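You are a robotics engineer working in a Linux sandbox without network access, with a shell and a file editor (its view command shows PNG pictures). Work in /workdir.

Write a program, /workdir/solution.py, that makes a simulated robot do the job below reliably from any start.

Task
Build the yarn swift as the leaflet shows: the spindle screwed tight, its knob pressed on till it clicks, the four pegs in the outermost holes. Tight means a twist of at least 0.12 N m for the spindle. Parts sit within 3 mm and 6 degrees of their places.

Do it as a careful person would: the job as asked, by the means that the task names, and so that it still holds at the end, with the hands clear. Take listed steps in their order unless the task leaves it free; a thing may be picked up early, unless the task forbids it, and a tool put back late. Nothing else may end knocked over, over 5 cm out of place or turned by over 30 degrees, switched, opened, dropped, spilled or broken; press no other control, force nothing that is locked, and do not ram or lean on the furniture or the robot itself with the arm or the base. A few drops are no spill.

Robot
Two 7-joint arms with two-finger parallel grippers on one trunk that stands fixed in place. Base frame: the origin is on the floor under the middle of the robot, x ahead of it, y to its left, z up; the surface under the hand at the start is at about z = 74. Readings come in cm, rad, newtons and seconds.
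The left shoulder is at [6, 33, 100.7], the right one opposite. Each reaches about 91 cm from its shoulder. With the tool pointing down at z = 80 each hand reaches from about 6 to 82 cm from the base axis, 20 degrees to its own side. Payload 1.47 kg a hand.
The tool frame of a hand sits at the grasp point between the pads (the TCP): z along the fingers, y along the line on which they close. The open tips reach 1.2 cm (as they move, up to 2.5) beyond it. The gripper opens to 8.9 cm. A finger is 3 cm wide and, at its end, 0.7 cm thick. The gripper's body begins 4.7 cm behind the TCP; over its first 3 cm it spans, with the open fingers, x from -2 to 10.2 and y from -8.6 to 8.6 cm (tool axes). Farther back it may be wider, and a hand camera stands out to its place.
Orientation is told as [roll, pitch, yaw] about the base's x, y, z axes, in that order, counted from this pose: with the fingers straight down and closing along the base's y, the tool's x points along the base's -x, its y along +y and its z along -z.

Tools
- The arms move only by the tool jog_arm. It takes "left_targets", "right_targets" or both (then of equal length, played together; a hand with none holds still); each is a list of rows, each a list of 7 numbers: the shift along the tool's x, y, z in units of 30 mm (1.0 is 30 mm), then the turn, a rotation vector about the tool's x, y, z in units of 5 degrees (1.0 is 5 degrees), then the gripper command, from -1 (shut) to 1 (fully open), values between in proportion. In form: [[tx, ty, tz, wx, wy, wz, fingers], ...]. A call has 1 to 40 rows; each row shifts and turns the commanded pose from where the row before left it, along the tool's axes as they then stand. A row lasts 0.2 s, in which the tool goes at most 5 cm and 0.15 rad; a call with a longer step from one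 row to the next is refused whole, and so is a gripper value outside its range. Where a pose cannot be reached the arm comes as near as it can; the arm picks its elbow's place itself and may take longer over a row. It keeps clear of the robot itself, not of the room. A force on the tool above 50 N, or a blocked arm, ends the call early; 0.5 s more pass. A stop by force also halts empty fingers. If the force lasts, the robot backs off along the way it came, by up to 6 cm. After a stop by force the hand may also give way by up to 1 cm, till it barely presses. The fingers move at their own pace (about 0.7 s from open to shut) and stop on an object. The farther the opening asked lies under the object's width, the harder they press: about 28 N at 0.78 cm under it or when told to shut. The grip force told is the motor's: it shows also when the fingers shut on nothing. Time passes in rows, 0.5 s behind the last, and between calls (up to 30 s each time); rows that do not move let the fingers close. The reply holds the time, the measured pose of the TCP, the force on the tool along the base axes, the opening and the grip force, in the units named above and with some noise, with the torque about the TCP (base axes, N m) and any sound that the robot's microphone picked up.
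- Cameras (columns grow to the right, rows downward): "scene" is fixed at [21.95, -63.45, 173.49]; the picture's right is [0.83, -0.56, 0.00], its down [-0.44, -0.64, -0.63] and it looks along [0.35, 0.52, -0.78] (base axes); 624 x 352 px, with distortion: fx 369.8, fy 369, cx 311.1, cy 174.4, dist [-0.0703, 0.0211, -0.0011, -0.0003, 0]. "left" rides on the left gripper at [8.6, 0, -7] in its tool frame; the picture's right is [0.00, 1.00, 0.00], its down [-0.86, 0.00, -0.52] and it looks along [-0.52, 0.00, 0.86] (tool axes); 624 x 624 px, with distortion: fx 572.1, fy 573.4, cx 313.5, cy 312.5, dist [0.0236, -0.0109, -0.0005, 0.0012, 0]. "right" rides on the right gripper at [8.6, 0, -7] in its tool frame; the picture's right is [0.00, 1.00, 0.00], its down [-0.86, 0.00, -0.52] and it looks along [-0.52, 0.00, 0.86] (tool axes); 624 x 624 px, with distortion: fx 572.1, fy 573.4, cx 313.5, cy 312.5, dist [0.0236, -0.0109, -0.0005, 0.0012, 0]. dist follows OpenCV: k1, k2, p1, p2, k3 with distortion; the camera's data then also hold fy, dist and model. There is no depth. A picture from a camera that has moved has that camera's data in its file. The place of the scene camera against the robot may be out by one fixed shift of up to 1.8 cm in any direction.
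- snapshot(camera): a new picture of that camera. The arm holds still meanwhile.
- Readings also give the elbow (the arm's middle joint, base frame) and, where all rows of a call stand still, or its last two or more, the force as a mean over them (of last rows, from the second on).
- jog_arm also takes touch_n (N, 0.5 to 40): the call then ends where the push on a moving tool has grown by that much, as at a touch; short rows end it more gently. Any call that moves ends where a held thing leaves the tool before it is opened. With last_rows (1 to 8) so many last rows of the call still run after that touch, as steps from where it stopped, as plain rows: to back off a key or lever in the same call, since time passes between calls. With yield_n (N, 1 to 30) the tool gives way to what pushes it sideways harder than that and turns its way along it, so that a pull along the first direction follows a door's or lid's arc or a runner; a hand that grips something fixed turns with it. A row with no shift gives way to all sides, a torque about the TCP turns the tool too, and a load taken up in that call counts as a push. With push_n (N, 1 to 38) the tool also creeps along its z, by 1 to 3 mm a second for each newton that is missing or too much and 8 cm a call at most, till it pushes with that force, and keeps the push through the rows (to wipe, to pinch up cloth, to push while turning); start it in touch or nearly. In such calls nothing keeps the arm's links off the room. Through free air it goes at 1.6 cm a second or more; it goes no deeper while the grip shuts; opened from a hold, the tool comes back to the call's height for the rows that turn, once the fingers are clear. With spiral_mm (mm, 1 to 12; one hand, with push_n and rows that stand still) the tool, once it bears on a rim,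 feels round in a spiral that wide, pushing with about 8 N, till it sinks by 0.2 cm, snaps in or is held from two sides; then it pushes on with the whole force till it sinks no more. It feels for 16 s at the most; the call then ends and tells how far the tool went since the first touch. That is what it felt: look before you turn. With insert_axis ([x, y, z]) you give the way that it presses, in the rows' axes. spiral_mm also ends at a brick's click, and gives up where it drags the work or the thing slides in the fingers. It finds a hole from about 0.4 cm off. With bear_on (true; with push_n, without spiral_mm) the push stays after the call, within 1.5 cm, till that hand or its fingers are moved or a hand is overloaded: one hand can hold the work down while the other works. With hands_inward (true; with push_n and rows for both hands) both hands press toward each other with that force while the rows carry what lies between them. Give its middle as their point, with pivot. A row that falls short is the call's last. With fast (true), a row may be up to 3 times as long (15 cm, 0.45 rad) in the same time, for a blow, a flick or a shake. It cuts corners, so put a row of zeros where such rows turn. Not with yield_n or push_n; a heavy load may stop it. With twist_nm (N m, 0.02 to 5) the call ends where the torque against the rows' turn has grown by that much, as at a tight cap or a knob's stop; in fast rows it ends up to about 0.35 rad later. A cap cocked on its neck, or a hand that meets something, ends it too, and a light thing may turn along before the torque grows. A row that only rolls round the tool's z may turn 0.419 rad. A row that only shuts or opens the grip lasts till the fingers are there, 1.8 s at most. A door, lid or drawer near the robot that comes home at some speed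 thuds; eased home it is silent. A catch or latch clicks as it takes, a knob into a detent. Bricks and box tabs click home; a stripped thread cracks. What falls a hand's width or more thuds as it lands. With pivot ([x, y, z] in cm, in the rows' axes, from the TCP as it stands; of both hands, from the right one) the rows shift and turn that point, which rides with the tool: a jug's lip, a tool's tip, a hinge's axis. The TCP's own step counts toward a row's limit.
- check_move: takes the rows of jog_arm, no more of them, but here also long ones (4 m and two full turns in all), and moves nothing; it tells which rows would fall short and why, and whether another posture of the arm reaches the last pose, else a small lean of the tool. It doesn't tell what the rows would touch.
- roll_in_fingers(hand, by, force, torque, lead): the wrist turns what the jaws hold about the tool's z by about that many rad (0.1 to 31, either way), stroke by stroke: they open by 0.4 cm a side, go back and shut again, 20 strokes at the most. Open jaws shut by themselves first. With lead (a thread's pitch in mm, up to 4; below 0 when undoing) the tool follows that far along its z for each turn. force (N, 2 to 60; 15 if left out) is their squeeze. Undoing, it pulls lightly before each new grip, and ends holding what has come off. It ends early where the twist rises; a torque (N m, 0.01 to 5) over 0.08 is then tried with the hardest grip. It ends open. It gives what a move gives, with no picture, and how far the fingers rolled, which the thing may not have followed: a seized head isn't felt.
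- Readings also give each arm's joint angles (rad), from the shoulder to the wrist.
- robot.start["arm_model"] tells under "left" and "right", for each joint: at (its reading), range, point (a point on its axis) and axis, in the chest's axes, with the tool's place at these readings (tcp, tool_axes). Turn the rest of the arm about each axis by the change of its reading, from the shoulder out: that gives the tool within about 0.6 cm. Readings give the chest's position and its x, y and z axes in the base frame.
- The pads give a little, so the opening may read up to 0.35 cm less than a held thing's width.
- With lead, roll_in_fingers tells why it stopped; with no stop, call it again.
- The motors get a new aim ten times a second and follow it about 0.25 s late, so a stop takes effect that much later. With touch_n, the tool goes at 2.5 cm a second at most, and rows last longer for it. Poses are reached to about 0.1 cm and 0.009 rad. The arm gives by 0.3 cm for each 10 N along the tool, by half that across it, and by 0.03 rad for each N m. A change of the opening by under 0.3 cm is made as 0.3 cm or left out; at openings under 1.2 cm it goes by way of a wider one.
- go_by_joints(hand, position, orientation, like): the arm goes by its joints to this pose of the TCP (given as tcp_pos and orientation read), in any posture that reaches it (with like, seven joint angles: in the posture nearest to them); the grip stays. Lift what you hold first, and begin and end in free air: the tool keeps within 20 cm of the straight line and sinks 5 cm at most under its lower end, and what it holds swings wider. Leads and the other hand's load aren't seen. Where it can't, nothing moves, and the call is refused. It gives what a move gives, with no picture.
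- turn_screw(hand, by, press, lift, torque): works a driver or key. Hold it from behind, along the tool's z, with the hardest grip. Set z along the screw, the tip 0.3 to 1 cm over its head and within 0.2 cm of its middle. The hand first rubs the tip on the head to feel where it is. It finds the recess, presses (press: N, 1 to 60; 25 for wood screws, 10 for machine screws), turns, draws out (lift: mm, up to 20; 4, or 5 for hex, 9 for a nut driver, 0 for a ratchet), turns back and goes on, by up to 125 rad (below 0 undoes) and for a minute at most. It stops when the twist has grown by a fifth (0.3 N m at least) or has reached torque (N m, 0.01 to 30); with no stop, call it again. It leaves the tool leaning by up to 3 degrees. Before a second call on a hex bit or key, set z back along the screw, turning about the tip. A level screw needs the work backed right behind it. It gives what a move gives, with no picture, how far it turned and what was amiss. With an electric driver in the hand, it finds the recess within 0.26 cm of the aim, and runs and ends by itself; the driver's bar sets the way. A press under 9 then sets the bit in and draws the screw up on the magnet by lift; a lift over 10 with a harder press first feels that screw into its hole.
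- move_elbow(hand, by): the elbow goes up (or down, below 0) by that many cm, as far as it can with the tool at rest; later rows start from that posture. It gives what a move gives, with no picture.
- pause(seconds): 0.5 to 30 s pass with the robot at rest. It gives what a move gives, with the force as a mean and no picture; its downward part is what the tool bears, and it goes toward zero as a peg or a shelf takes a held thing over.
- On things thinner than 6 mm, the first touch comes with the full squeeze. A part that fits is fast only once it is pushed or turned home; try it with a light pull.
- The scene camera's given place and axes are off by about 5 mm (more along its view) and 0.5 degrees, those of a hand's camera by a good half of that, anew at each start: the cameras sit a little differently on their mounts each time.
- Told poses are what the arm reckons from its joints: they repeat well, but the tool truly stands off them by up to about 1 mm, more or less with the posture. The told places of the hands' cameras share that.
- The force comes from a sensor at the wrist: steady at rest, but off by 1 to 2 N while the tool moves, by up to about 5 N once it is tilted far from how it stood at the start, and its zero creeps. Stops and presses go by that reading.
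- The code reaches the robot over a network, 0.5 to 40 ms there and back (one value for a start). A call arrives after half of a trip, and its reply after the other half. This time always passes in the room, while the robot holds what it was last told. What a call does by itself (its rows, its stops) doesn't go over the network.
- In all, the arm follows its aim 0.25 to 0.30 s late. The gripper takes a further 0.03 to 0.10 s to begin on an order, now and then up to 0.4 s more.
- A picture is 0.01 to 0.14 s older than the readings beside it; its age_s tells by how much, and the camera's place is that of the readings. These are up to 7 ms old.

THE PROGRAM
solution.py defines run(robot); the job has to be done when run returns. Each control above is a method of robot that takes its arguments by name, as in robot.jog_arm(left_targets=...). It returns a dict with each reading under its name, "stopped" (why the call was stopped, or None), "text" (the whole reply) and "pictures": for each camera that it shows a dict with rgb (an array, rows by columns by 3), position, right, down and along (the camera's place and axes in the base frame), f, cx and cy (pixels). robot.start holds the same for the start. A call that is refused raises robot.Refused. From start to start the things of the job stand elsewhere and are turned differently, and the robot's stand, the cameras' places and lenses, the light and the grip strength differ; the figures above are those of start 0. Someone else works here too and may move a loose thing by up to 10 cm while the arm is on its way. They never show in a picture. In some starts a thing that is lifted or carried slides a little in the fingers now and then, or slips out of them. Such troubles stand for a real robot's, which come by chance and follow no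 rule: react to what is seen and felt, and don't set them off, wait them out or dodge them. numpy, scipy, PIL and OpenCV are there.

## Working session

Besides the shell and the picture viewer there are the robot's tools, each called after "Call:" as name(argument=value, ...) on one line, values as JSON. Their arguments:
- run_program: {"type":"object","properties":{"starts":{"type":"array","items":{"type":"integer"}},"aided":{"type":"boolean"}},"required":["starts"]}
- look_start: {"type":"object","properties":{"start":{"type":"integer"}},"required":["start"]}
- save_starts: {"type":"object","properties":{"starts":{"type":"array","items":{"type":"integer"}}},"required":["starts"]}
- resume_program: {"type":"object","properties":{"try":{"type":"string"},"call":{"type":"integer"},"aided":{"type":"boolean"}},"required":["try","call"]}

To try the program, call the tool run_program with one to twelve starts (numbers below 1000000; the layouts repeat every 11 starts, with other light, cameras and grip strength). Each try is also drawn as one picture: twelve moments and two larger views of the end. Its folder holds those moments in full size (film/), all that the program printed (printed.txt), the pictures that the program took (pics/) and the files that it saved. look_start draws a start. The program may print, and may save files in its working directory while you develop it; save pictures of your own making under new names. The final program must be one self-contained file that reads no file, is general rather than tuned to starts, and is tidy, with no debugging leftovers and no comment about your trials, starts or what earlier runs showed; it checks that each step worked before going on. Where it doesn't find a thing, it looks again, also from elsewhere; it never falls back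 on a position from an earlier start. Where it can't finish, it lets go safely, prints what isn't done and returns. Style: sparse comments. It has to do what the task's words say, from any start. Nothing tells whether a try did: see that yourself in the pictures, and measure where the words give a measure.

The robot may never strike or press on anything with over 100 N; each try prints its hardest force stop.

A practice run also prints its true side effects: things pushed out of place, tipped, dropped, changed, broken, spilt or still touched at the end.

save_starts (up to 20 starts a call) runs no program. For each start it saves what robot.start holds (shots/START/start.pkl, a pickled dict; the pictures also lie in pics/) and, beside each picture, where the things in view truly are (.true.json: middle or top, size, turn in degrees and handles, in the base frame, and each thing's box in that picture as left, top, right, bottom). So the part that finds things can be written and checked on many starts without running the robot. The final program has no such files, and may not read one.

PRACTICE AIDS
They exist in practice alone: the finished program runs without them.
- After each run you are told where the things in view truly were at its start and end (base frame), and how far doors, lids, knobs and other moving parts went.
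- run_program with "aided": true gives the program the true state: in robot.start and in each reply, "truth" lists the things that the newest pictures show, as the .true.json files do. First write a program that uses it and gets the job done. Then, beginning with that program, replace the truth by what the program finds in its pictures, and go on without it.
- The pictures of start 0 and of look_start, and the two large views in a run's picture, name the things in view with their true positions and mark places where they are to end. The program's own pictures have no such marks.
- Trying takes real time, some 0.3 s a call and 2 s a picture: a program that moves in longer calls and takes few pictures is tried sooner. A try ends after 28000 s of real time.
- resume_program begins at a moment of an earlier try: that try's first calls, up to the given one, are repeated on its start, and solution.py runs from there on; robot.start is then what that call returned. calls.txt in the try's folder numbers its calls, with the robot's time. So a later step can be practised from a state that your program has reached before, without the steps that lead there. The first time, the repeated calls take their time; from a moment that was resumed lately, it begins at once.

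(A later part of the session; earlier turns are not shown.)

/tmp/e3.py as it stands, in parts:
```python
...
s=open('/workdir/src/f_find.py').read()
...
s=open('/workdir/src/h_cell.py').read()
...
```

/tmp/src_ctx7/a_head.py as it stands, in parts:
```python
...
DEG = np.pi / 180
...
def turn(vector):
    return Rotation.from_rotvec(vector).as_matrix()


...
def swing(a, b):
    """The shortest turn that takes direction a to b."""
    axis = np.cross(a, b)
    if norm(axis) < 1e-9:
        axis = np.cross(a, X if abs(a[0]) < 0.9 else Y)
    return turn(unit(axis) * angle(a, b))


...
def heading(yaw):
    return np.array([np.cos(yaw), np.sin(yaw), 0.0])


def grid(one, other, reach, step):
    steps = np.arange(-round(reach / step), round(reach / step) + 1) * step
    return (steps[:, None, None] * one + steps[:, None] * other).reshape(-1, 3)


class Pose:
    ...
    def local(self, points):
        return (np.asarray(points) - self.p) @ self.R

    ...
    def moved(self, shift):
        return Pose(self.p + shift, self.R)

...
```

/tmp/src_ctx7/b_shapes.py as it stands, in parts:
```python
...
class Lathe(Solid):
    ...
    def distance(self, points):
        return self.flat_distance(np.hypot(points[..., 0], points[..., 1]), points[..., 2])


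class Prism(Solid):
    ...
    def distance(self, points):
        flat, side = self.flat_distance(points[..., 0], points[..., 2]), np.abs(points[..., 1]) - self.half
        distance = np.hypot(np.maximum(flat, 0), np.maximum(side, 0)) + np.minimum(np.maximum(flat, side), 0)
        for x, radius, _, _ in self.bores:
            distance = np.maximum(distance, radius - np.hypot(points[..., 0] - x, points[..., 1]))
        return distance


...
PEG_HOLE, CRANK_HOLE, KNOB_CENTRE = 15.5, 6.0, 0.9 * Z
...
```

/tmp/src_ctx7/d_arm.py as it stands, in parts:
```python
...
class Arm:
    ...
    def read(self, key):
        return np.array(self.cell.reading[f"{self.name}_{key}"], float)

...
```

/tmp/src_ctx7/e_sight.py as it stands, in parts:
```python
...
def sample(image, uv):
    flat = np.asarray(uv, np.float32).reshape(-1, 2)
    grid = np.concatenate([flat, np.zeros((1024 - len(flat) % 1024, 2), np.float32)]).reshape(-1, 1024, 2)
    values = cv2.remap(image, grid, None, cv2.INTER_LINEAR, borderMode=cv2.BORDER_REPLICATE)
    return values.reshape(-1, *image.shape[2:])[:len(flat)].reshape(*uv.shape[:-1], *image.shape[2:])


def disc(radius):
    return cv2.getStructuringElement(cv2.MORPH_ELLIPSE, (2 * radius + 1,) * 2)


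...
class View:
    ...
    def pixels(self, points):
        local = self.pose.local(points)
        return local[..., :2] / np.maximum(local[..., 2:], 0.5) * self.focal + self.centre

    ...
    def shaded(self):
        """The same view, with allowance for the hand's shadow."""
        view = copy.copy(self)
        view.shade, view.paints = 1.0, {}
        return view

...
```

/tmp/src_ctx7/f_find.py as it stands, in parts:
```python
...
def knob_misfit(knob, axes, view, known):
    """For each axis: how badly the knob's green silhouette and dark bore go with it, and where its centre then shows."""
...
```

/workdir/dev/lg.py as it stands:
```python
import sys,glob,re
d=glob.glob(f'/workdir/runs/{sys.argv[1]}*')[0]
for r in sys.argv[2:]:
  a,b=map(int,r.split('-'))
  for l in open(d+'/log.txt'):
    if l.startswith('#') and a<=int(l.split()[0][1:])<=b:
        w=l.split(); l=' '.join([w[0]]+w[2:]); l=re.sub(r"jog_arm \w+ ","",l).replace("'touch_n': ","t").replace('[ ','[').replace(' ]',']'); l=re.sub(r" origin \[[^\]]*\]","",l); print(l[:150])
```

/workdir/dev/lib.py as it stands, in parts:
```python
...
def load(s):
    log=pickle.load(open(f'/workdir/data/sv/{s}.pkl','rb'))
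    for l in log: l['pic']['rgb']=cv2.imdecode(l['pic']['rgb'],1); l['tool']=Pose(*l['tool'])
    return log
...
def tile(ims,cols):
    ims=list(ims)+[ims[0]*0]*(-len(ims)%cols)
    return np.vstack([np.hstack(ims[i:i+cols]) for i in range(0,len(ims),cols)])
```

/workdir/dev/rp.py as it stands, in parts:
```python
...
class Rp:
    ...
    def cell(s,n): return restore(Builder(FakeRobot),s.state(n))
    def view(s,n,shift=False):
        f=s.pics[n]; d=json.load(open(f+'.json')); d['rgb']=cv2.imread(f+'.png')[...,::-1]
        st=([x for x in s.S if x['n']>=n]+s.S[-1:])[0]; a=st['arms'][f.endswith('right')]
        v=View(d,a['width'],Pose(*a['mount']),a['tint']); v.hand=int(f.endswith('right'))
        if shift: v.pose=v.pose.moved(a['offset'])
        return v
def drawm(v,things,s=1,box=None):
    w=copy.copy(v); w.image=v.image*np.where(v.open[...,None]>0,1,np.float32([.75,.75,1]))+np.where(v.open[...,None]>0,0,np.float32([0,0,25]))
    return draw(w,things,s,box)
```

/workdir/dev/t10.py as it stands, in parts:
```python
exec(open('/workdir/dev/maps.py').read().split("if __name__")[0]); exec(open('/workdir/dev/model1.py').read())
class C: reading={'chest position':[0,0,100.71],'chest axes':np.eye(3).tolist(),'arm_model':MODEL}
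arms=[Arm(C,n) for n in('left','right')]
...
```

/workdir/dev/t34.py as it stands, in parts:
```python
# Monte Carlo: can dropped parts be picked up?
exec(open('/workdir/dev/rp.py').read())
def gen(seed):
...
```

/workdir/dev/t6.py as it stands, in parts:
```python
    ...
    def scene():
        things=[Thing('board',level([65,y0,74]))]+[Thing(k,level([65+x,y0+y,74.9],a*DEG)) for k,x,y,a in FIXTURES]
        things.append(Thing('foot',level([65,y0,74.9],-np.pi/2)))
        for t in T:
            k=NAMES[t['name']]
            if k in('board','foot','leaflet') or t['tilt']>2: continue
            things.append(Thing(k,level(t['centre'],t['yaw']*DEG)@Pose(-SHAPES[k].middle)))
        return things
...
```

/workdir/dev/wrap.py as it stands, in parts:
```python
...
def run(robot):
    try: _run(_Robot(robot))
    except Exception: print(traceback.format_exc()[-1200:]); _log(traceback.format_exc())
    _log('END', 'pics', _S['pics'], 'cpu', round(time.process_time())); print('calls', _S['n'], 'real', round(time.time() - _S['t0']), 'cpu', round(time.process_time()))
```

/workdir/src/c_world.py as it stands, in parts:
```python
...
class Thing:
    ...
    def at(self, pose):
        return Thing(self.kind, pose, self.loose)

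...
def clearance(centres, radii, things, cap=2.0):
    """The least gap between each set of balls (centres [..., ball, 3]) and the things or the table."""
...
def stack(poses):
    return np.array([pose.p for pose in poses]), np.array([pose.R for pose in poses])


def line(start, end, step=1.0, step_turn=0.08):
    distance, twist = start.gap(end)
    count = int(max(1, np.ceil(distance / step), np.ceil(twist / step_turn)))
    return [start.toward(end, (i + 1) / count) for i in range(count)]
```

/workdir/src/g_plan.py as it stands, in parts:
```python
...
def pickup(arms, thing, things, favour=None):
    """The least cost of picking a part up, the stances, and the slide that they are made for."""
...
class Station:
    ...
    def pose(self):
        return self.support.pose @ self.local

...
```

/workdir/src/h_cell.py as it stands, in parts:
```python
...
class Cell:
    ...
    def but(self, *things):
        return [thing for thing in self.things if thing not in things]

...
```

View /tmp/a.png

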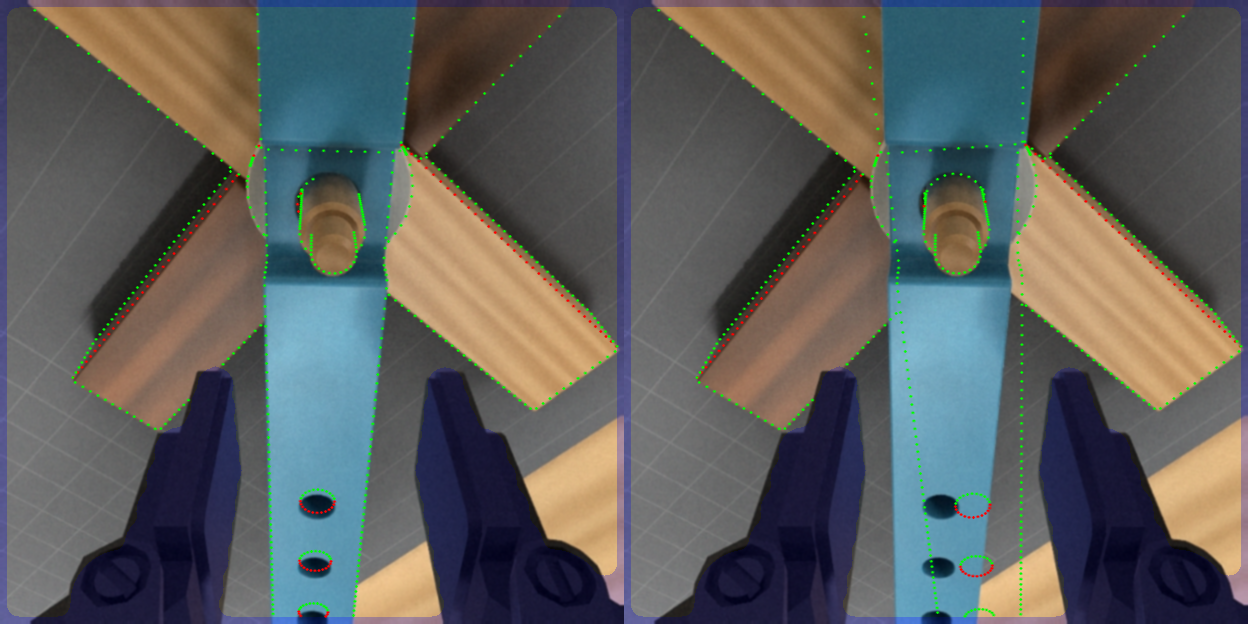

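```bash
cd /workdir && for d in runs/02[3-9]_*; do grep -B1 "left the fingers" $d/log.txt | grep LOSE | sed "s|^|$(basename $d) |" ; done | cut -c1-120; ls -d runs/02[0-9]_* | wc -l; python3 dev/sum.py 029_start38 029_start39 029_start43 029_start46 | cut -c1-300 | awk '!seen[substr($0,index($0," ")+1,30)]++'
```

```text
026_start25 #239 856s   LOSE washer [68.75 -4.4  84.09]
028_start27 #424 1653s   LOSE peg [ 71.42 -10.42  91.35]
028_start28 #283 1302s   LOSE knob [ 69.08 -28.58  86.89]
028_start28 #420 1699s   LOSE peg [38.01 -3.03 76.05]
028_start32 #266 1171s   LOSE hub disc [ 65.28 -22.88  86.16]
028_start32 #436 1659s   LOSE peg [ 62.8  -15.1   90.85]
028_start32 #500 1838s   LOSE peg [ 71.6  -33.    87.82]
029_start36 #293 1169s   LOSE knob [69.68 -9.48 88.48]
029_start38 #501 1760s   LOSE peg [ 79.69 -18.26  90.22]
029_start43 #94 375s   LOSE spindle [42.68  6.77 84.78]
31
== 029_start38
 cross_foot#39 washer#39/3 spindle#87v/2tttttttTT washer#227 blue_arm#246 white_arm#268 hub_disc#289 knob#311/3! peg#356v/4 peg#466/4 peg#491/4 peg#535v/6/4 crank_pin#637/4 crank_grip#660/4
#69 376s   hold cross foot mid [-0.   -0.    0.37] origin [-0.12 -0.    0.36] rot [-0.  -5.5 -0.1] q0.70  |err [-0.11 -0.02  0.07] tilt 5.4/4 dyaw 0.6
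#143 NOT IN off [-0.02 -0.13 1.56]
#317 EXAMINED [ 70.31 -22.43 76.07] |err [ 0.11 0.17 -0.03] tilt 0.0/0
#370 LOSE peg [68.96 24.5 88.75]
#395 FOUND peg [73.15 18.94 75.99] tilt 91 q0.51
#395 SWIVEL blue arm 35.96097757832575
#409 SWIVEL blue arm 8.83867605491043
#501 LOSE peg [ 79.69 -18.26 90.22]
#501 TROUBLE in glide : the peg left the fingers
#509 FOUND peg [ 75.31 -19.72 77.58] tilt 90 q0.88
#571 NOT IN off [-0.01 -0.19 1.82]
#676 LOSE crank grip [62.88 2.55 90.13]
#683 FOUND crank grip [62.62 2.4 82.87] tilt 1 q0.87
#710 SWIVEL blue arm -35.30672110183236
#720 trued False foot [64.97 12.15 74.91] -86.5 facing -89.8 rotor -34.4 []
#724 SWIVEL blue arm -6.99176436491163
#734 trued False foot [65.03 12.11 74.91] -86.6 facing -89.8 rotor -41.0 []
#738 trued True foot [65.07 12.3 74.91] -86.4 facing -89.8 rotor -41.3 []
#739 2450s END pics 159 cpu 170
== 029_start39
 cross_foot#39 peg#39 spindle#85tttttttTT washer#174 blue_arm#196 white_arm#218 hub_disc#239 knob#260v! peg#406
#74 398s   hold cross foot mid [ 0.01 -0.02  0.31] origin [-0.01 -0.02  0.31] rot [-0.  -1.1 -0.3] q0.66  |err [-0.01  0.03 -0.03] tilt 1.0/2 dyaw 0.3
#266 EXAMINED [ 66.76 -42.15 76.04] |err [-0.14 0.05 -0.06] tilt 0.0/0
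#283 LOSE knob [62.87 -8.74 86.41]
#291 FOUND knob [ 69.98 -15.37 76.26] tilt 99 q0.72
#297 EXAMINED [ 69.87 -15.48 76.2 ] |err [-0.13 0.02 0. ] tilt 111.0/101
#323 EXAMINED [58.1 3.74 82.48] |err [-0.1 0.04 0.08] tilt 75.0/81
#346 LOSE knob [42.39 -2.88 75.5 ]
#346 FOUND knob [42.57 -3.91 75.14] tilt 0 q0.80
#353 EXAMINED [42.45 -4.02 75.15] |err [-0.05 -0.02 -0.05] tilt 0.0/0
#386 NOT IN off [ 0. -0.12 1.22]
#421 LOSE peg [76.3 6.04 88.52]
#505 TROUBLE in recover : the peg is nowhere to be seen
#842 2826s END pics 278 cpu 270
== 029_start43
 cross_foot#39 spindle#59vtttttttTT washer#189 blue_arm#211 peg#211 white_arm#258 hub_disc#276 knob#298 knob#668 knob#1028 knob#1388
#63 LOSE spindle [77.43 22.34 76.19]
#63 FOUND spindle [77.8 22.84 76.2 ] tilt 103 q0.58
#85 LOSE spindle [42.45 6.98 75.21]
#85 FOUND spindle [42.73 6.88 75.29] tilt 103 q0.67
#94 LOSE spindle [42.68 6.77 84.78]
#94 TROUBLE in glide : the spindle left the fingers
#101 FOUND spindle [38.77 3.28 75.28] tilt 103 q0.56
#304 EXAMINED [ 68.11 -18.23 76.04] |err [-0.09 0.07 -0.06] tilt 0.0/0
#318 LOSE knob [59.67 7.35 85.99]
#326 FOUND knob [58.81 7.66 78.43] tilt 0 q0.74
#333 EXAMINED [58.56 7.72 78.76] |err [-0.34 0.22 0.26] tilt 71.0/0
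#337 LOSE knob [58.56 7.72 78.76]
#344 FOUND knob [58.76 7.67 78.44] tilt 0 q0.75
#351 EXAMINED [58.57 7.71 78.75] |err [-0.33 0.21 0.25] tilt 71.0/0
#355 LOSE knob [58.57 7.71 78.75]
#362 FOUND knob [58.76 7.66 78.43] tilt 0 q0.76
#369 EXAMINED [58.57 7.69 78.76] |err [-0.33 0.19 0.26] tilt 71.0/0
#373 LOSE knob [58.57 7.69 78.76]
#380 FOUND knob [58.76 7.67 78.45] tilt 0 q0.76
#387 EXAMINED [58.57 7.72 78.74] |err [-0.33 0.22 0.24] tilt 75.0/0
#391 LOSE knob [58.57 7.72 78.74]
#398 FOUND knob [58.78 7.67 78.45] tilt 0 q0.73
#405 EXAMINED [58.56 7.71 78.77] |err [-0.34 0.21 0.27] tilt 71.0/0
#409 LOSE knob [58.56 7.71 78.77]
#416 FOUND knob [58.75 7.67 78.44] tilt 0 q0.76
#423 EXAMINED [58.57 7.69 78.77] |err [-0.33 0.19 0.27] tilt 71.0/0
#427 LOSE knob [58.57 7.69 78.77]
#434 FOUND knob [58.76 7.68 78.44] tilt 0 q0.76
#441 EXAMINED [58.56 7.68 78.76] |err [-0.34 0.18 0.26] tilt 75.0/0
#445 LOSE knob [58.56 7.68 78.76]
#452 FOUND knob [58.74 7.67 78.45] tilt 0 q0.77
#459 EXAMINED [58.56 7.69 78.76] |err [-0.34 0.19 0.26] tilt 71.0/0
#463 LOSE knob [58.56 7.69 78.76]
#470 FOUND knob [58.75 7.66 78.44] tilt 0 q0.75
#477 EXAMINED [58.58 7.69 78.75] |err [-0.32 0.19 0.25] tilt 75.0/0
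#481 LOSE knob [58.58 7.69 78.75]
#495 EXAMINED [58.56 7.72 78.75] |err [-0.34 0.22 0.25] tilt 71.0/0
#499 LOSE knob [58.56 7.72 78.75]
#506 FOUND knob [58.77 7.66 78.44] tilt 0 q0.75
#513 EXAMINED [58.57 7.72 78.78] |err [-0.33 0.22 0.28] tilt 71.0/0
#517 LOSE knob [58.57 7.72 78.78]
#524 FOUND knob [58.75 7.67 78.43] tilt 0 q0.77
#531 EXAMINED [58.56 7.68 78.77] |err [-0.34 0.18 0.27] tilt 71.0/0
#535 LOSE knob [58.56 7.68 78.77]
== 029_start46
 cross_foot#39 spindle#61v/4tttttttTT washer#218 blue_arm#240s white_arm#261 hub_disc#284 knob#308! peg#342/4 peg#366/4 peg#389/4 peg#414v
#122 NOT IN off [ 0.02 -0.16 1.54]
#272 1035s   hold white arm mid [-0.01  0.    0.48] origin [-0.08  0.    0.47] rot [-0.  -4.3  0.1] q0.67  |err [-0.2   0.05 -0.02] tilt 4.6/4 dyaw -0
#314 EXAMINED [ 68.27 -26.14 76.06] |err [-0.13 0.16 -0.04] tilt 0.0/0
#452 LOSE peg [76.14 -9.72 88.61]
#460 FOUND peg [ 82.2 -12.74 75.74] tilt 98 q0.75
#460 SWIVEL blue arm -29.077415856407047
#484 LOSE peg [ 82.19 -12.69 75.59]
#492 FOUND peg [ 82.15 -13.19 75.78] tilt 103 q0.83
#506 LOSE peg [ 82.25 -12.99 75.6 ]
#514 FOUND peg [ 82.22 -13.22 75.61] tilt 100 q0.83
#524 LOSE peg [ 82.18 -13.11 75.72]
#532 FOUND peg [ 82.96 -12.55 75.25] tilt 94 q0.72
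#542 LOSE peg [ 82.95 -12.41 75.18]
#550 FOUND peg [ 83. -12.5 75.27] tilt 94 q0.75
#560 LOSE peg [ 83. -12.34 75.2 ]
#568 FOUND peg [ 83.07 -13.02 75.09] tilt 92 q0.70
#578 LOSE peg [ 83.06 -12.98 75.1 ]
#586 FOUND peg [ 83.1 -12.95 75.09] tilt 92 q0.75
#596 LOSE peg [ 83.09 -12.85 75.1 ]
#604 FOUND peg [ 83.12 -12.82 75.1 ] tilt 92 q0.72
#614 LOSE peg [ 83.12 -12.68 75.09]
#622 FOUND peg [ 83.17 -12.98 75.1 ] tilt 92 q0.72
#632 LOSE peg [ 83.17 -12.82 75.1 ]
#640 FOUND peg [ 83.18 -12.83 75.12] tilt 91 q0.74
#650 LOSE peg [ 83.19 -12.66 75.09]
#658 FOUND peg [ 83.29 -13.26 75.34] tilt 87 q0.74
#668 LOSE peg [ 83.33 -13.11 75.09]
#676 FOUND peg [ 83.33 -13.25 75.11] tilt 92 q0.72
#676 LOSE peg [ 83.33 -13.25 75.11]
#676 TROUBLE in unblock : no way was found to handle the peg
#684 FOUND peg [ 83.34 -13.23 75.1 ] tilt 92 q0.72
#684 LOSE peg [ 83.34 -13.23 75.1 ]
#700 FOUND peg [ 83.34 -13.24 75.1 ] tilt 92 q0.71
#700 LOSE peg [ 83.34 -13.24 75.1 ]
#708 FOUND peg [ 83.35 -13.25 75.11] tilt 92 q0.72
#708 LOSE peg [ 83.35 -13.25 75.11]
#709 2604s END pics 166 cpu 243
```

View /workdir/runs/029_start36/film.png

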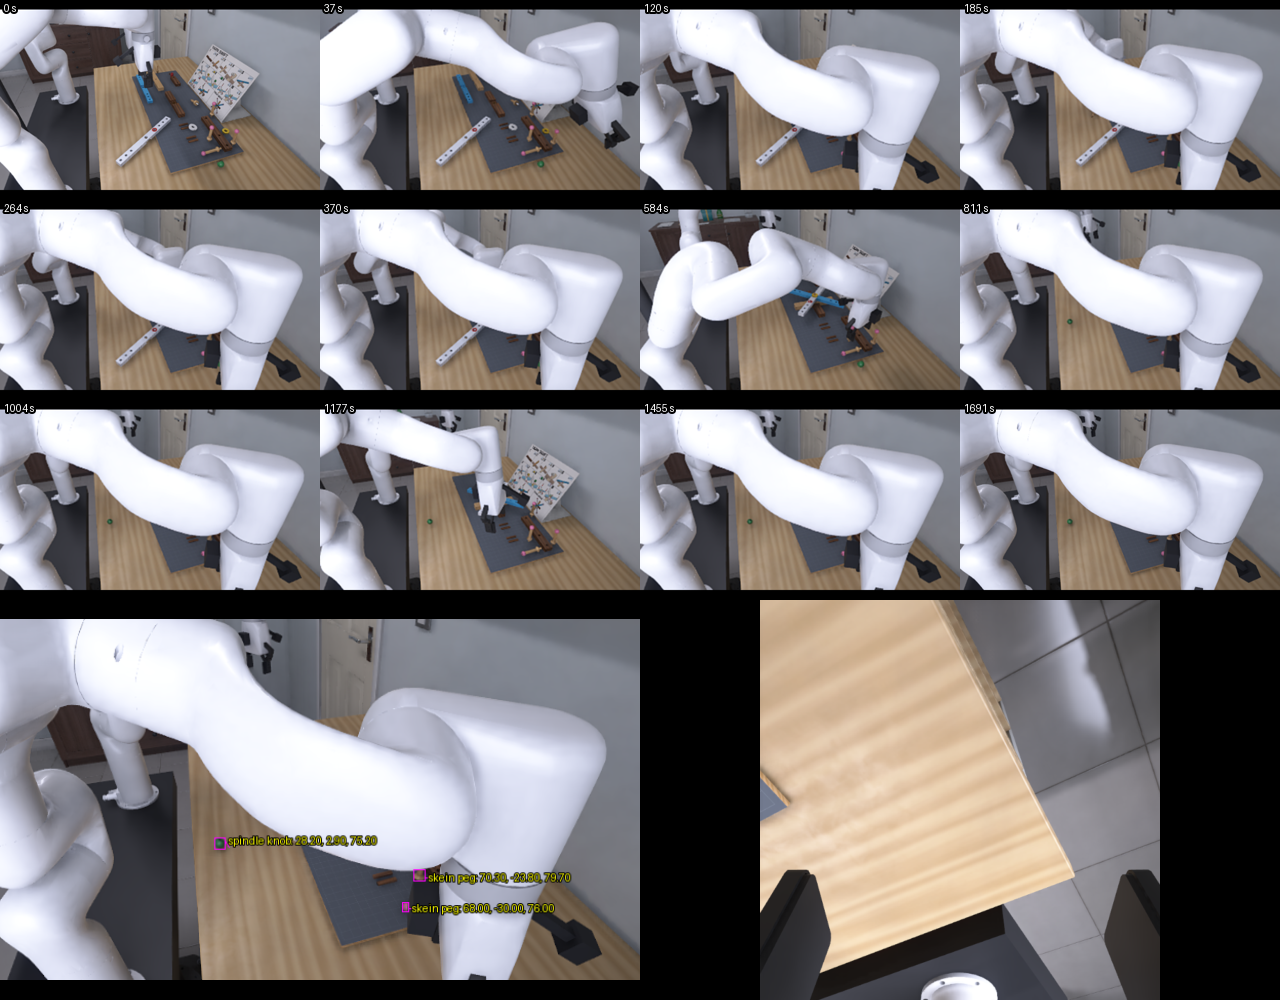

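```bash
cd /workdir && ls shots | head -30; ls runs/029_start36/pics | head -5; cat > /tmp/a.py <<'E'
import cv2,json,glob,numpy as np
ims=[]
for d in sorted(glob.glob('runs/029_*')):
    f=sorted(glob.glob(d+'/pics/*scene.png'))[0]; j=json.load(open(f[:-4]+'.json')); im=cv2.imread(f)
    xs,ys=np.meshgrid(np.arange(125,5,-.5),np.arange(90,-90,-.5),indexing='ij')
    P=np.stack([xs,ys,0*xs+74],-1)-j['position']; L=P@np.array([j['right'],j['down'],j['along']]).T
    uv,_=cv2.projectPoints(L.reshape(-1,3),np.zeros(3),np.zeros(3),np.array([[j['f'],0,j['cx']],[0,j.get('fy',j['f']),j['cy']],[0,0,1.]]),np.array(j['dist']))
    uv=uv.reshape(*xs.shape,2).astype(np.float32); o=cv2.remap(im,uv,None,1)
    for x in(20,30,100,110): cv2.line(o,(0,(125-x)*2),(360,(125-x)*2),(0,0,255),1)
    for y in(-70,70): cv2.line(o,((90-y)*2,0),((90-y)*2,240),(0,0,255),1)
    cv2.putText(o,d[-2:],(5,20),0,.6,(0,255,255),2); ims.append(o)
ims.append(ims[0]*0)
cv2.imwrite('/tmp/a.png',np.vstack([np.hstack(ims[i:i+4]) for i in(0,4,8)]))
E
python3 /tmp/a.py
```

```text
0
1
10
11
12
13
14
15
16
17
18
19
2
3
4
5
6
7
8
9
000_left.json
000_left.png
000_right.json
000_right.png
000_scene.json
```

View /tmp/a.png

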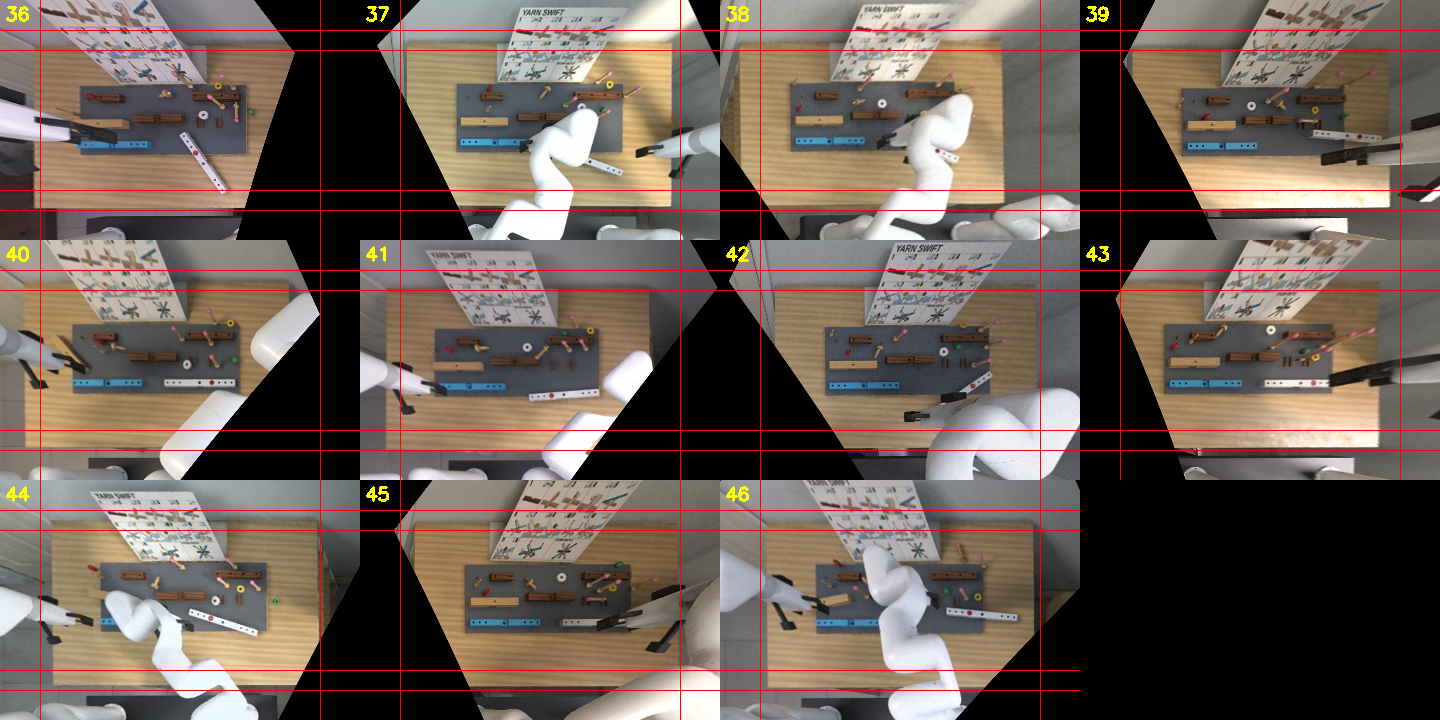

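```bash
cd /workdir && python3 dev/lg.py 029_start39 415-440 | grep -v hold | cut -c1-160 | head; grep truth runs/029_start39/log.txt | tail -3; python3 dev/lg.py 029_start46 460-530 | grep -v "hold\|inspect" | cut -c1-190 | head -50; cat > /tmp/a.py <<'E'
exec(open('/workdir/dev/rp.py').read())
ims=[]
for run,ns in(('029_start39',(423,426)),('029_start46',(482,)),('029_start37',(545,)),('029_start44',(643,)),('029_start43',(329,))):
    R=Rp('runs/'+run)
    for n in ns:
        n=min(k for k in R.pics if k>=n); im=cv2.imread(R.pics[n]+'.png'); cv2.putText(im,f'{run[-2:]} #{n}',(5,25),0,.8,(0,255,255),2); ims.append(cv2.resize(im,(500,500),interpolation=cv2.INTER_AREA))
cv2.imwrite('/tmp/a.png',tile(ims,3))
E
OMP_NUM_THREADS=1 python3 /tmp/a.py
```

```text
#415 taken w 1.27 grip 28.0
#417 truth skein peg [78.1, 0.8, 90.5] tilt 0
#419 truth skein peg [75.6, 8.6, 86.8] tilt 0
#419 inspect right 2 offset [0.06 -0.03 0.02] foot |err [-0.06 -0.11 0.01] tilt 0.1/0 dyaw -0.4
#419 aim shift [-0.01 0. -0.02]
#420 DROP peg [76.3 6.04 88.52]
#421 LOSE peg [76.3 6.04 88.52]
#424 truth skein peg [77.5, 5.2, 79.0] tilt 36
#417 1532s    truth skein peg [78.1, 0.8, 90.5] tilt 0
#419 1536s    truth skein peg [75.6, 8.6, 86.8] tilt 0
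#424 1554s    truth skein peg [77.5, 5.2, 79.0] tilt 36
#460 FOUND peg [82.2 -12.74 75.74] tilt 98 q0.75
#460 plan peg None
#460 UNBLOCK peg [82.2 -12.74 75.74]
#460 SWIVEL blue arm -29.077415856407047
#473 plan peg None
#473 UNBLOCK peg [82.2 -12.74 75.74]
#473 NUDGE peg [82.2 -12.74 75.74]
#476 truth skein peg [79.9, 1.6, 84.3] tilt 0
#476 truth skein peg [50.3, -7.5, 84.3] tilt 0
#476 truth skein peg [61.0, 12.0, 84.3] tilt 0
#480 11 {t3} p [82.52 -14.35 79.02] F [-0.6 0.5 -0.2] T [-0.04, -0.09, -0.05] w 0.0
#481 4 {t3} p [82.54 -14.39 78.64] F [-0.2 -0.2 1.5] T [-0.05, -0.09, -0.05] w 0.0
#484 LOSE peg [82.19 -12.69 75.59]
#484 nudged True [('lean40u yaw-165', array([82.55, -14.4 , 78.62]), array([-0. , -1.5, 0.]))]
#492 FOUND peg [82.15 -13.19 75.78] tilt 103 q0.83
#492 plan peg 13.1 right w2.4 c4.0 lean30d yaw-89 -> board via
#496 plan peg None
#496 UNBLOCK peg [82.28 -13.09 75.46]
#496 NUDGE peg [82.28 -13.09 75.46]
#502 10 {t3} p [81.43 -9.67 80.47] F [-0.2 0.5 -0.5] T [-0.04, -0.08, -0.04] w 0.0
#503 4 {t3} p [81.53 -9.76 79.98] F [-0.7 0.7 -0.3] T [-0.06, -0.12, -0.06] w 0.0
#506 LOSE peg [82.25 -12.99 75.6]
#506 nudged True [('lean40u yaw-165', array([81.53, -9.8 , 80.01]), array([-0. , -1.5, 0.]))]
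#514 FOUND peg [82.22 -13.22 75.61] tilt 100 q0.83
#514 plan peg None
#514 UNBLOCK peg [82.22 -13.22 75.61]
#514 NUDGE peg [82.22 -13.22 75.61]
#520 11 {t3} p [81.6 -12.26 79.73] F [-0.5 0.5 -0.2] T [-0.04, -0.09, -0.05] w 0.0
#521 4 {t3} p [81.46 -12.25 79.2] F [-0.5 0.6 -0.2] T [-0.05, -0.09, -0.06] w 0.0
#524 LOSE peg [82.18 -13.11 75.72]
#524 nudged True [('lean40u yaw-165', array([81.52, -12.33, 79.29]), array([0. , 1.5, 0.]))]
```

View /tmp/a.png

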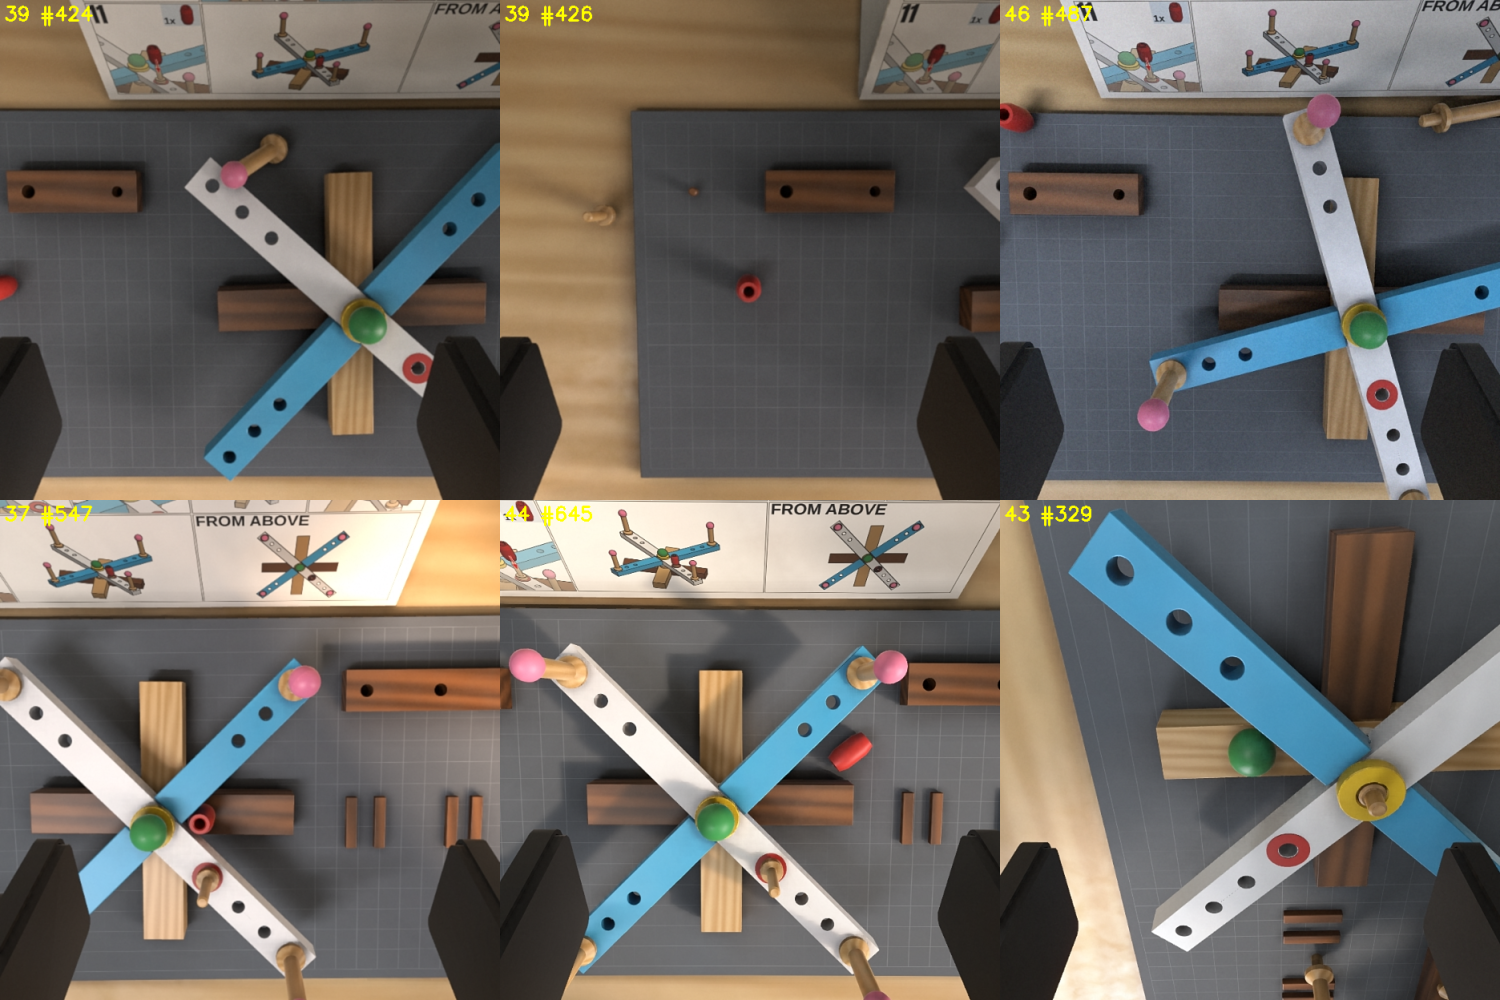

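```bash
cd /workdir && python3 dev/lg.py 029_start37 549-550 | cut -c1-150; cat dev/t34.py; cat > /tmp/a.py <<'E'
exec(open('/workdir/dev/rp.py').read())
for run,n,kind in (('029_start37',560,'crank grip'),('029_start44',660,'crank grip'),('029_start46',700,'peg')):
    R=Rp('runs/'+run); print([(s['n'],s['tag']) for s in R.S[-4:]]); c=R.cell(n); print([t.kind for t in c.lost], [(t.kind,t.pose.p) for t in c.things if t.kind in('leaflet','board')])
E
OMP_NUM_THREADS=1 python3 /tmp/a.py
```

```text
#549 FOUND crank grip [64.95 -1.78 79.09] tilt 0 q0.63
#549 plan crank grip None
#549 UNBLOCK crank grip [64.95 -1.78 79.09]
#549 NUDGE crank grip [64.95 -1.78 79.09]
#549 nudged False []
#549 LOSE crank grip [64.95 -1.78 79.09]
#549 TROUBLE in unblock : no way was found to handle the crank grip
# Monte Carlo: can dropped parts be picked up?
exec(open('/workdir/dev/rp.py').read())
def gen(seed):
    rng=np.random.default_rng(seed); out=[]
    for run in ('028_start26','028_start30','028_start32','028_start35','028_start28'):
        R=Rp('runs/'+run)
        for st in R.S:
            if not st['tag'].startswith('bring') or st['lost']: continue
            kind=st['tag'][6:]
            if kind not in RESTS: continue
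            for k in range(2 if kind=='peg' else 3):
                c=restore(Builder(FakeRobot),st); cand=[t for t in c.free if t.kind==kind]
                if not cand: continue
                t=cand[rng.integers(len(cand))]; others=c.but(t); a,b=t.middle,c.places[t].pose.p
                for _ in range(200):
                    xy=(a+(b-a)*rng.random())[:2]+rng.normal(0,6,2)
                    tilt={'knob':rng.choice([0,0,80,130]),'washer':0,'hub disc':0}.get(kind,RESTS[kind][1])
                    Rr=turn(Z*rng.random()*6.28)@turn(Y*tilt*DEG)
                    def at(xy):
                        pts=t.shape.points@Rr.T; p=np.r_[xy,0]-Rr@t.shape.middle*[1,1,0]
                        p[2]=(ground(pts+p,c.things[0])-pts[:,2]).max(); return Pose(p,Rr)
                    def ok(xy):
                        P=at(xy)(t.shape.points[::7]); return on_table(P,0).all() and min(o.shape.distance(o.pose.local(P)).min() for o in others[1:])>0.02
                    if not ok(xy): continue
                    if rng.random()<.7:
                        d=Rr[:2,1]*rng.choice([-1,1])
                        for s in range(int(rng.random()*120)):
                            if not ok(xy+.1*d): break
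                            xy=xy+.1*d
                    t.pose=at(xy); t.pose=laid(t,others); t.entry=0; t.station=None
                    out.append((run,st,c.parts.index(t),t.pose.p,t.pose.R)); break
    return out
f='/tmp/mc.pkl'
if not os.path.exists(f): pickle.dump(gen(1),open(f,'wb')); sys.exit()
C=pickle.load(open(f,'rb')); part=int(sys.argv[1]); sel=[int(x) for x in sys.argv[2:]] or range(len(C)); t0=time.time(); n=0; bad=[]; SW=[]; H=[]; V=os.environ.get('V')
for i in list(sel)[part::2]:
    run,st,k,p,Rr=C[i]; c=restore(Builder(FakeRobot),st); t=c.parts[k]; t.pose=Pose(p,Rr); t.entry=0; t.station=None; n+=1
    for hop in range(4):
        cost=pickup(c.arms,t,c.things)[0]
        if np.isfinite(cost) or np.isfinite(pickup(c.arms,t,c.but(*[o for o in c.free if o is not t]))[0]): break
        away=t.middle-c.foot.pose.p; by=wrap(np.arctan2(away[1],away[0])-c.rotor[0].pose.yaw-np.pi/4,np.pi/2) if c.rotor else 0
        if norm(away)<24 and abs(by)>.15:
            move(c.rotor,Pose().turned(turn(Z*by),c.foot.pose.p)); SW.append(i)
            if np.isfinite(pickup(c.arms,t,c.things)[0]): break
        t1=time.time(); N=sorted(nudges(c.arms,t,c.things),key=lambda x:x[0])
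        P=t.pose(t.shape.points[::5]); near=sorted((round(float(o.shape.distance(o.pose.local(P)).min()),1),o.kind) for o in c.but(t)[1:])[:2]
        if V or not N or hop==3: print(i,hop,t.kind,(t.middle-[0,c.foot.pose.p[1],0]).round(1),'y0',round(c.foot.pose.p[1]),'ax',t.pose.axis.round(1),near,len(N),N and (round(float(N[0][0]),1),N[0][3].round(1),round(angle(N[0][2].axis,-Z)/DEG)),round(time.time()-t1),flush=True)
        if not N or hop==3: bad.append(i); break
        t.pose=t.pose.moved(N[0][3]); t.pose=laid(t,c.but(t))
    H.append(hop)
print(n,'cases',len(bad),'bad',*bad,'swivels',len(SW),'hops',np.bincount(H),'time',round(time.time()-t0))
[(557, 'nudge'), (565, 'nudge'), (573, 'nudge'), (581, 'nudge')]
[] [('board', array([65.05,  2.04, 74.  ])), ('leaflet', array([83.19,  2.03, 74.  ]))]
[(625, 'inspect'), (625, 'bring crank grip'), (629, 'inspect'), (638, 'inspect')]
[] [('board', array([65.02, -3.05, 74.  ])), ('leaflet', array([83.18, -2.97, 74.  ]))]
[(684, 'nudge'), (692, 'nudge'), (700, 'nudge'), (708, 'nudge')]
[] [('board', array([64.97, -2.82, 74.  ])), ('leaflet', array([83.83, -2.02, 74.  ]))]
```

```bash
cd /workdir && cat > /tmp/a.py <<'E'
exec(open('/workdir/dev/rp.py').read())
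R=Rp('runs/029_start37'); c=R.cell(560); t=next(t for t in c.parts if t.kind=='crank grip'); others=c.but(t)
print(t.pose.p,t.pose.axis)
P=t.pose(t.shape.points); print([(o.kind,round(float(o.shape.distance(o.pose.local(P)).min()),2)) for o in others if o.shape.distance(o.pose.local(P)).min()<2])
for i in range(12):
    way=heading(i*np.pi/6); shifts=np.arange(0.5,7.1,.5)[:,None]*way
    print(i*30, clearance(P+0.2*Z+shifts[:,None],0,others).round(1))
for o in others:
    if o.kind in('knob','crank pin','hub disc'): print(o.kind,o.middle)
R=Rp('runs/029_start46'); c=R.cell(700); t=[t for t in c.free if t.kind=='peg'][0]; others=c.but(t)
P=t.pose(t.shape.points); print(t.pose.p,t.pose.axis,[(o.kind,round(float(o.shape.distance(o.pose.local(P)).min()),2)) for o in others if o.shape.distance(o.pose.local(P)).min()<2])
for d in (0,-4,-8,-12,-16,-20): print(d,pickup(c.arms,t.at(t.pose.moved(d*Y)),others)[0])
v=R.view(min(k for k in R.pics if k>700),True)
cv2.imwrite('/tmp/a.png',drawm(v,c.things,1.5))
E
OMP_NUM_THREADS=1 python3 /tmp/a.py; grep -h -o '"name": "swift leaflet"[^}]*' shots/*/pics/*.true.json shots/*/*.true.json 2>/dev/null | cut -c1-170 | sort | uniq | head -14
```

```text
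[64.94 -1.77 77.28] [-0.  0.  1.]
[('foot', -0.03), ('blue arm', -0.02), ('white arm', 0.05), ('cross foot', 0.98), ('washer', 0.5), ('hub disc', 1.13), ('spindle', 1.08)]
0 [-0.4 -0.7 -0.9 -0.9 -0.9 -0.9 -0.9 -0.9 -0.9 -0.9 -0.9 -0.8 -0.4 -0.1]
30 [-0.5 -0.9 -0.9 -0.9 -0.9 -0.9 -0.9 -0.9 -0.7 -0.2  0.2  0.2  0.2  0.2]
60 [-0.5 -0.9 -0.9 -0.9 -0.9 -0.9 -0.9 -0.8 -0.9 -0.9 -0.9 -0.9 -0.9 -0.9]
90 [-0.4 -0.7 -0.7 -0.7 -0.7 -0.7 -0.6 -0.8 -0.7 -0.6 -0.7 -0.7 -0.5 -0.2]
120 [-0.4 -0.9 -0.9 -0.9 -0.9 -0.9 -0.9 -0.9 -0.9 -0.9 -0.9 -0.9 -0.9 -0.9]
150 [-0.4 -0.9 -0.9 -0.9 -0.9 -0.9 -0.9 -0.9 -0.8 -0.3  0.1  0.2  0.2  0.2]
180 [-0.3 -0.6 -0.9 -0.9 -0.9 -0.9 -0.9 -0.9 -0.9 -0.8 -0.9 -0.8 -0.6 -0.3]
210 [-0.1 -0.2 -0.3 -0.4 -0.6 -0.7 -0.6 -0.7 -0.9 -0.9 -0.9 -0.9 -0.9 -0.8]
240 [0.2 0.2 0.2 0.2 0.2 0.2 0.2 0.2 0.2 0.2 0.2 0.3 0.5 0.7]
270 [0.2 0.2 0.2 0.2 0.2 0.2 0.2 0.2 0.2 0.2 0.2 0.2 0.2 0.2]
300 [0.1 0.2 0.2 0.2 0.2 0.2 0.2 0.2 0.2 0.2 0.3 0.6 0.8 1.1]
330 [-0.1 -0.3 -0.4 -0.6 -0.7 -0.8 -0.9 -0.9 -0.9 -0.9 -0.9 -0.9 -0.9 -0.8]
hub disc [64.91  1.87 81.48]
knob [64.91  1.87 83.16]
crank pin [60.63 -2.33 82.68]
[83.08 -8.45 75.27] [ 0.05 -1.   -0.03] [('board', 0.08), ('leaflet', -0.17)]
0 inf
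-4 inf
-8 inf
-12 inf
-16 inf
-20 inf
"name": "swift leaflet", "centre": [93.3, 17.7, 87.3], "size": [42.0, 19.3, 26.5], "yaw": -90.0, "tilt": 0, "foot_top_z": [74.0, 100.5]
"name": "swift leaflet", "centre": [93.3, 17.7, 87.3], "size": [42.0, 19.3, 26.5], "yaw": -90.0, "tilt": 0, "foot_top_z": [74.0, 100.5], "box": [-1, 445, 416, 628]
"name": "swift leaflet", "centre": [93.3, 17.7, 87.3], "size": [42.0, 19.3, 26.5], "yaw": -90.0, "tilt": 0, "foot_top_z": [74.0, 100.5], "box": [310, 50, 424, 180]
```

View /tmp/a.png

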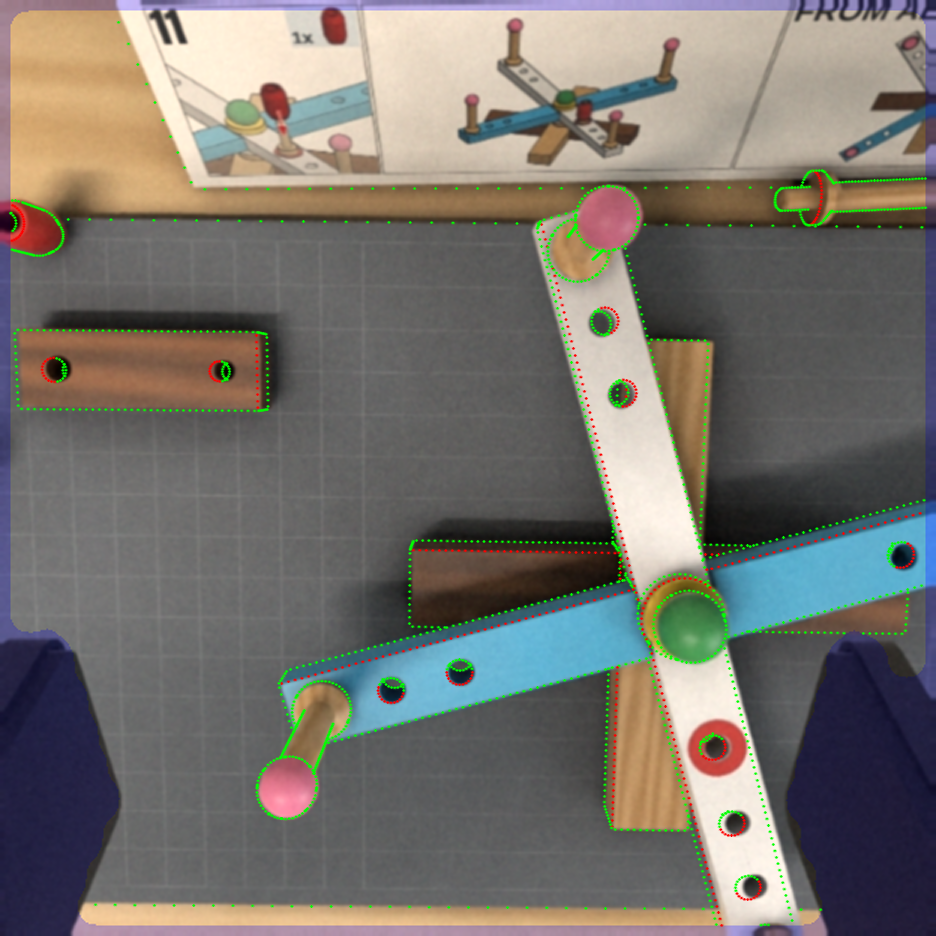

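```bash
cd /workdir && cat dev/t23.py | head -40; cat > /tmp/a.py <<'E'
exec(open('/workdir/dev/rp.py').read())
rows=[]
for run,n in (('029_start43',333),('029_start44',292)):
    R=Rp('runs/'+run); c=R.cell(n); k=c.knob; ns=[m for m in sorted(R.pics) if m<=n][-3:]; V=[R.view(m,True).shaded() for m in ns]; print(ns)
    turns = [np.eye(3)] + [turn(Z * yaw) @ turn(Y * tilt * DEG) for tilt in range(55, 180, 4) for yaw in np.arange(0, 6.28, 0.1)]; A=np.array(turns)[:,:,2]
    ims=[]; tot=0
    for v in V:
        m=knob_misfit(k,A,v,c.but(k))
        if m: b=np.argmin(m[0]); print('  up %.3f best %.3f'%(m[0][0],m[0][b]),A[b].round(2)); tot=tot+m[0]
        else: print('  none')
        centre=k.pose(KNOB_CENTRE); frame=Pose(centre,swing(Z,centre-v.pose.p)); col=sample(v.image,v.pixels(frame(grid(X,Y,2.25,.03)))).reshape(151,151,3)
        r,g,b=np.log(col+6).transpose(2,0,1); mask=cv2.morphologyEx(np.uint8(g>np.maximum(r+.18,b)),cv2.MORPH_OPEN,disc(4))
        im=np.uint8(np.clip(col[...,::-1]*1.3,0,255)); im2=im.copy(); im2[mask>0]=255; ims+=[im,im2]
    b=np.argmin(tot); print('total up',tot[0],'best',tot[b],A[b],k.pose.axis)
    rows.append(cv2.resize(np.hstack(ims),None,fx=1.6,fy=1.6))
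cv2.imwrite('/tmp/a.png',np.vstack(rows))
E
OMP_NUM_THREADS=1 python3 /tmp/a.py
```

```text
exec(open('/workdir/dev/rp.py').read())
import re
def V(s): return np.array(s.split(),float)
ims=[]
for d in sys.argv[1:]:
    R=Rp(d)
    for l in open(d+'/log.txt'):
        m=re.match(r'#(\d+) \S+\s+EXAMINED \[([^\]]*)\]\s+\|err \[([^\]]*)\] tilt ([\d.]+)/(\d+)',l)
        if not m: continue
        n=int(m[1]); true=V(m[2])-V(m[3]); k=max(i for i,s in enumerate(R.S) if s['n']<n-4)
        c=restore(Builder(FakeRobot),R.S[k]); ns=[x for x in sorted(R.pics) if R.S[k]['n']<x<=n][-3:]; vs=[]; offs=[]
        if c.knob in c.lost or c.arms[0].held or c.arms[1].held: c=R.cell(n)
        for x in ns:
            v=R.view(x); a=c.arms[v.hand]; c.correct(a,[v],c.but(*c.base,*c.rotor),(10,6,4,3)); c.follow_swift([v]); a.trust(v); vs.append(v.shaded()); offs.append(a.offset)
        q=shifted(c.knob,vs,c.things); t0=time.time()
        c.knob.pose=knob_facing(c.knob,vs,c.but(c.knob))
        print(d[-2:],n,'was',m[4],'true',m[5],f'now {angle(c.knob.pose.axis,Z)/DEG:.0f} q{q:.2f} {agreement(c.knob,vs,c.things):.2f} err',c.knob.middle-true,*offs,f'{time.time()-t0:.0f}s')
        for v in vs:
            u=np.clip(v.pixels(c.knob.middle).astype(int)-50,0,524); ims.append(draw(v,[c.knob],2.2,(*u,100,100)))
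cv2.imwrite('/tmp/a.png',tile(ims,6))
[329, 331, 333]
  up 0.031 best 0.023 [-0.89  0.32  0.33]
  up 0.070 best 0.026 [-0.94  0.13  0.33]
  up 0.035 best 0.020 [-1.    0.04  0.05]
total up 0.13549658291962352 best 0.08208276920691993 [-0.92  0.23  0.33] [-0.92  0.23  0.33]
[288, 290, 292]
  up 0.049 best 0.041 [ 0.54  0.84 -0.02]
  up 0.049 best 0.024 [0.75 0.63 0.19]
  up 0.028 best 0.022 [ 0.62  0.78 -0.02]
total up 0.12567912034110992 best 0.11455191126961232 [ 0.62  0.78 -0.02] [0. 0. 1.]
```

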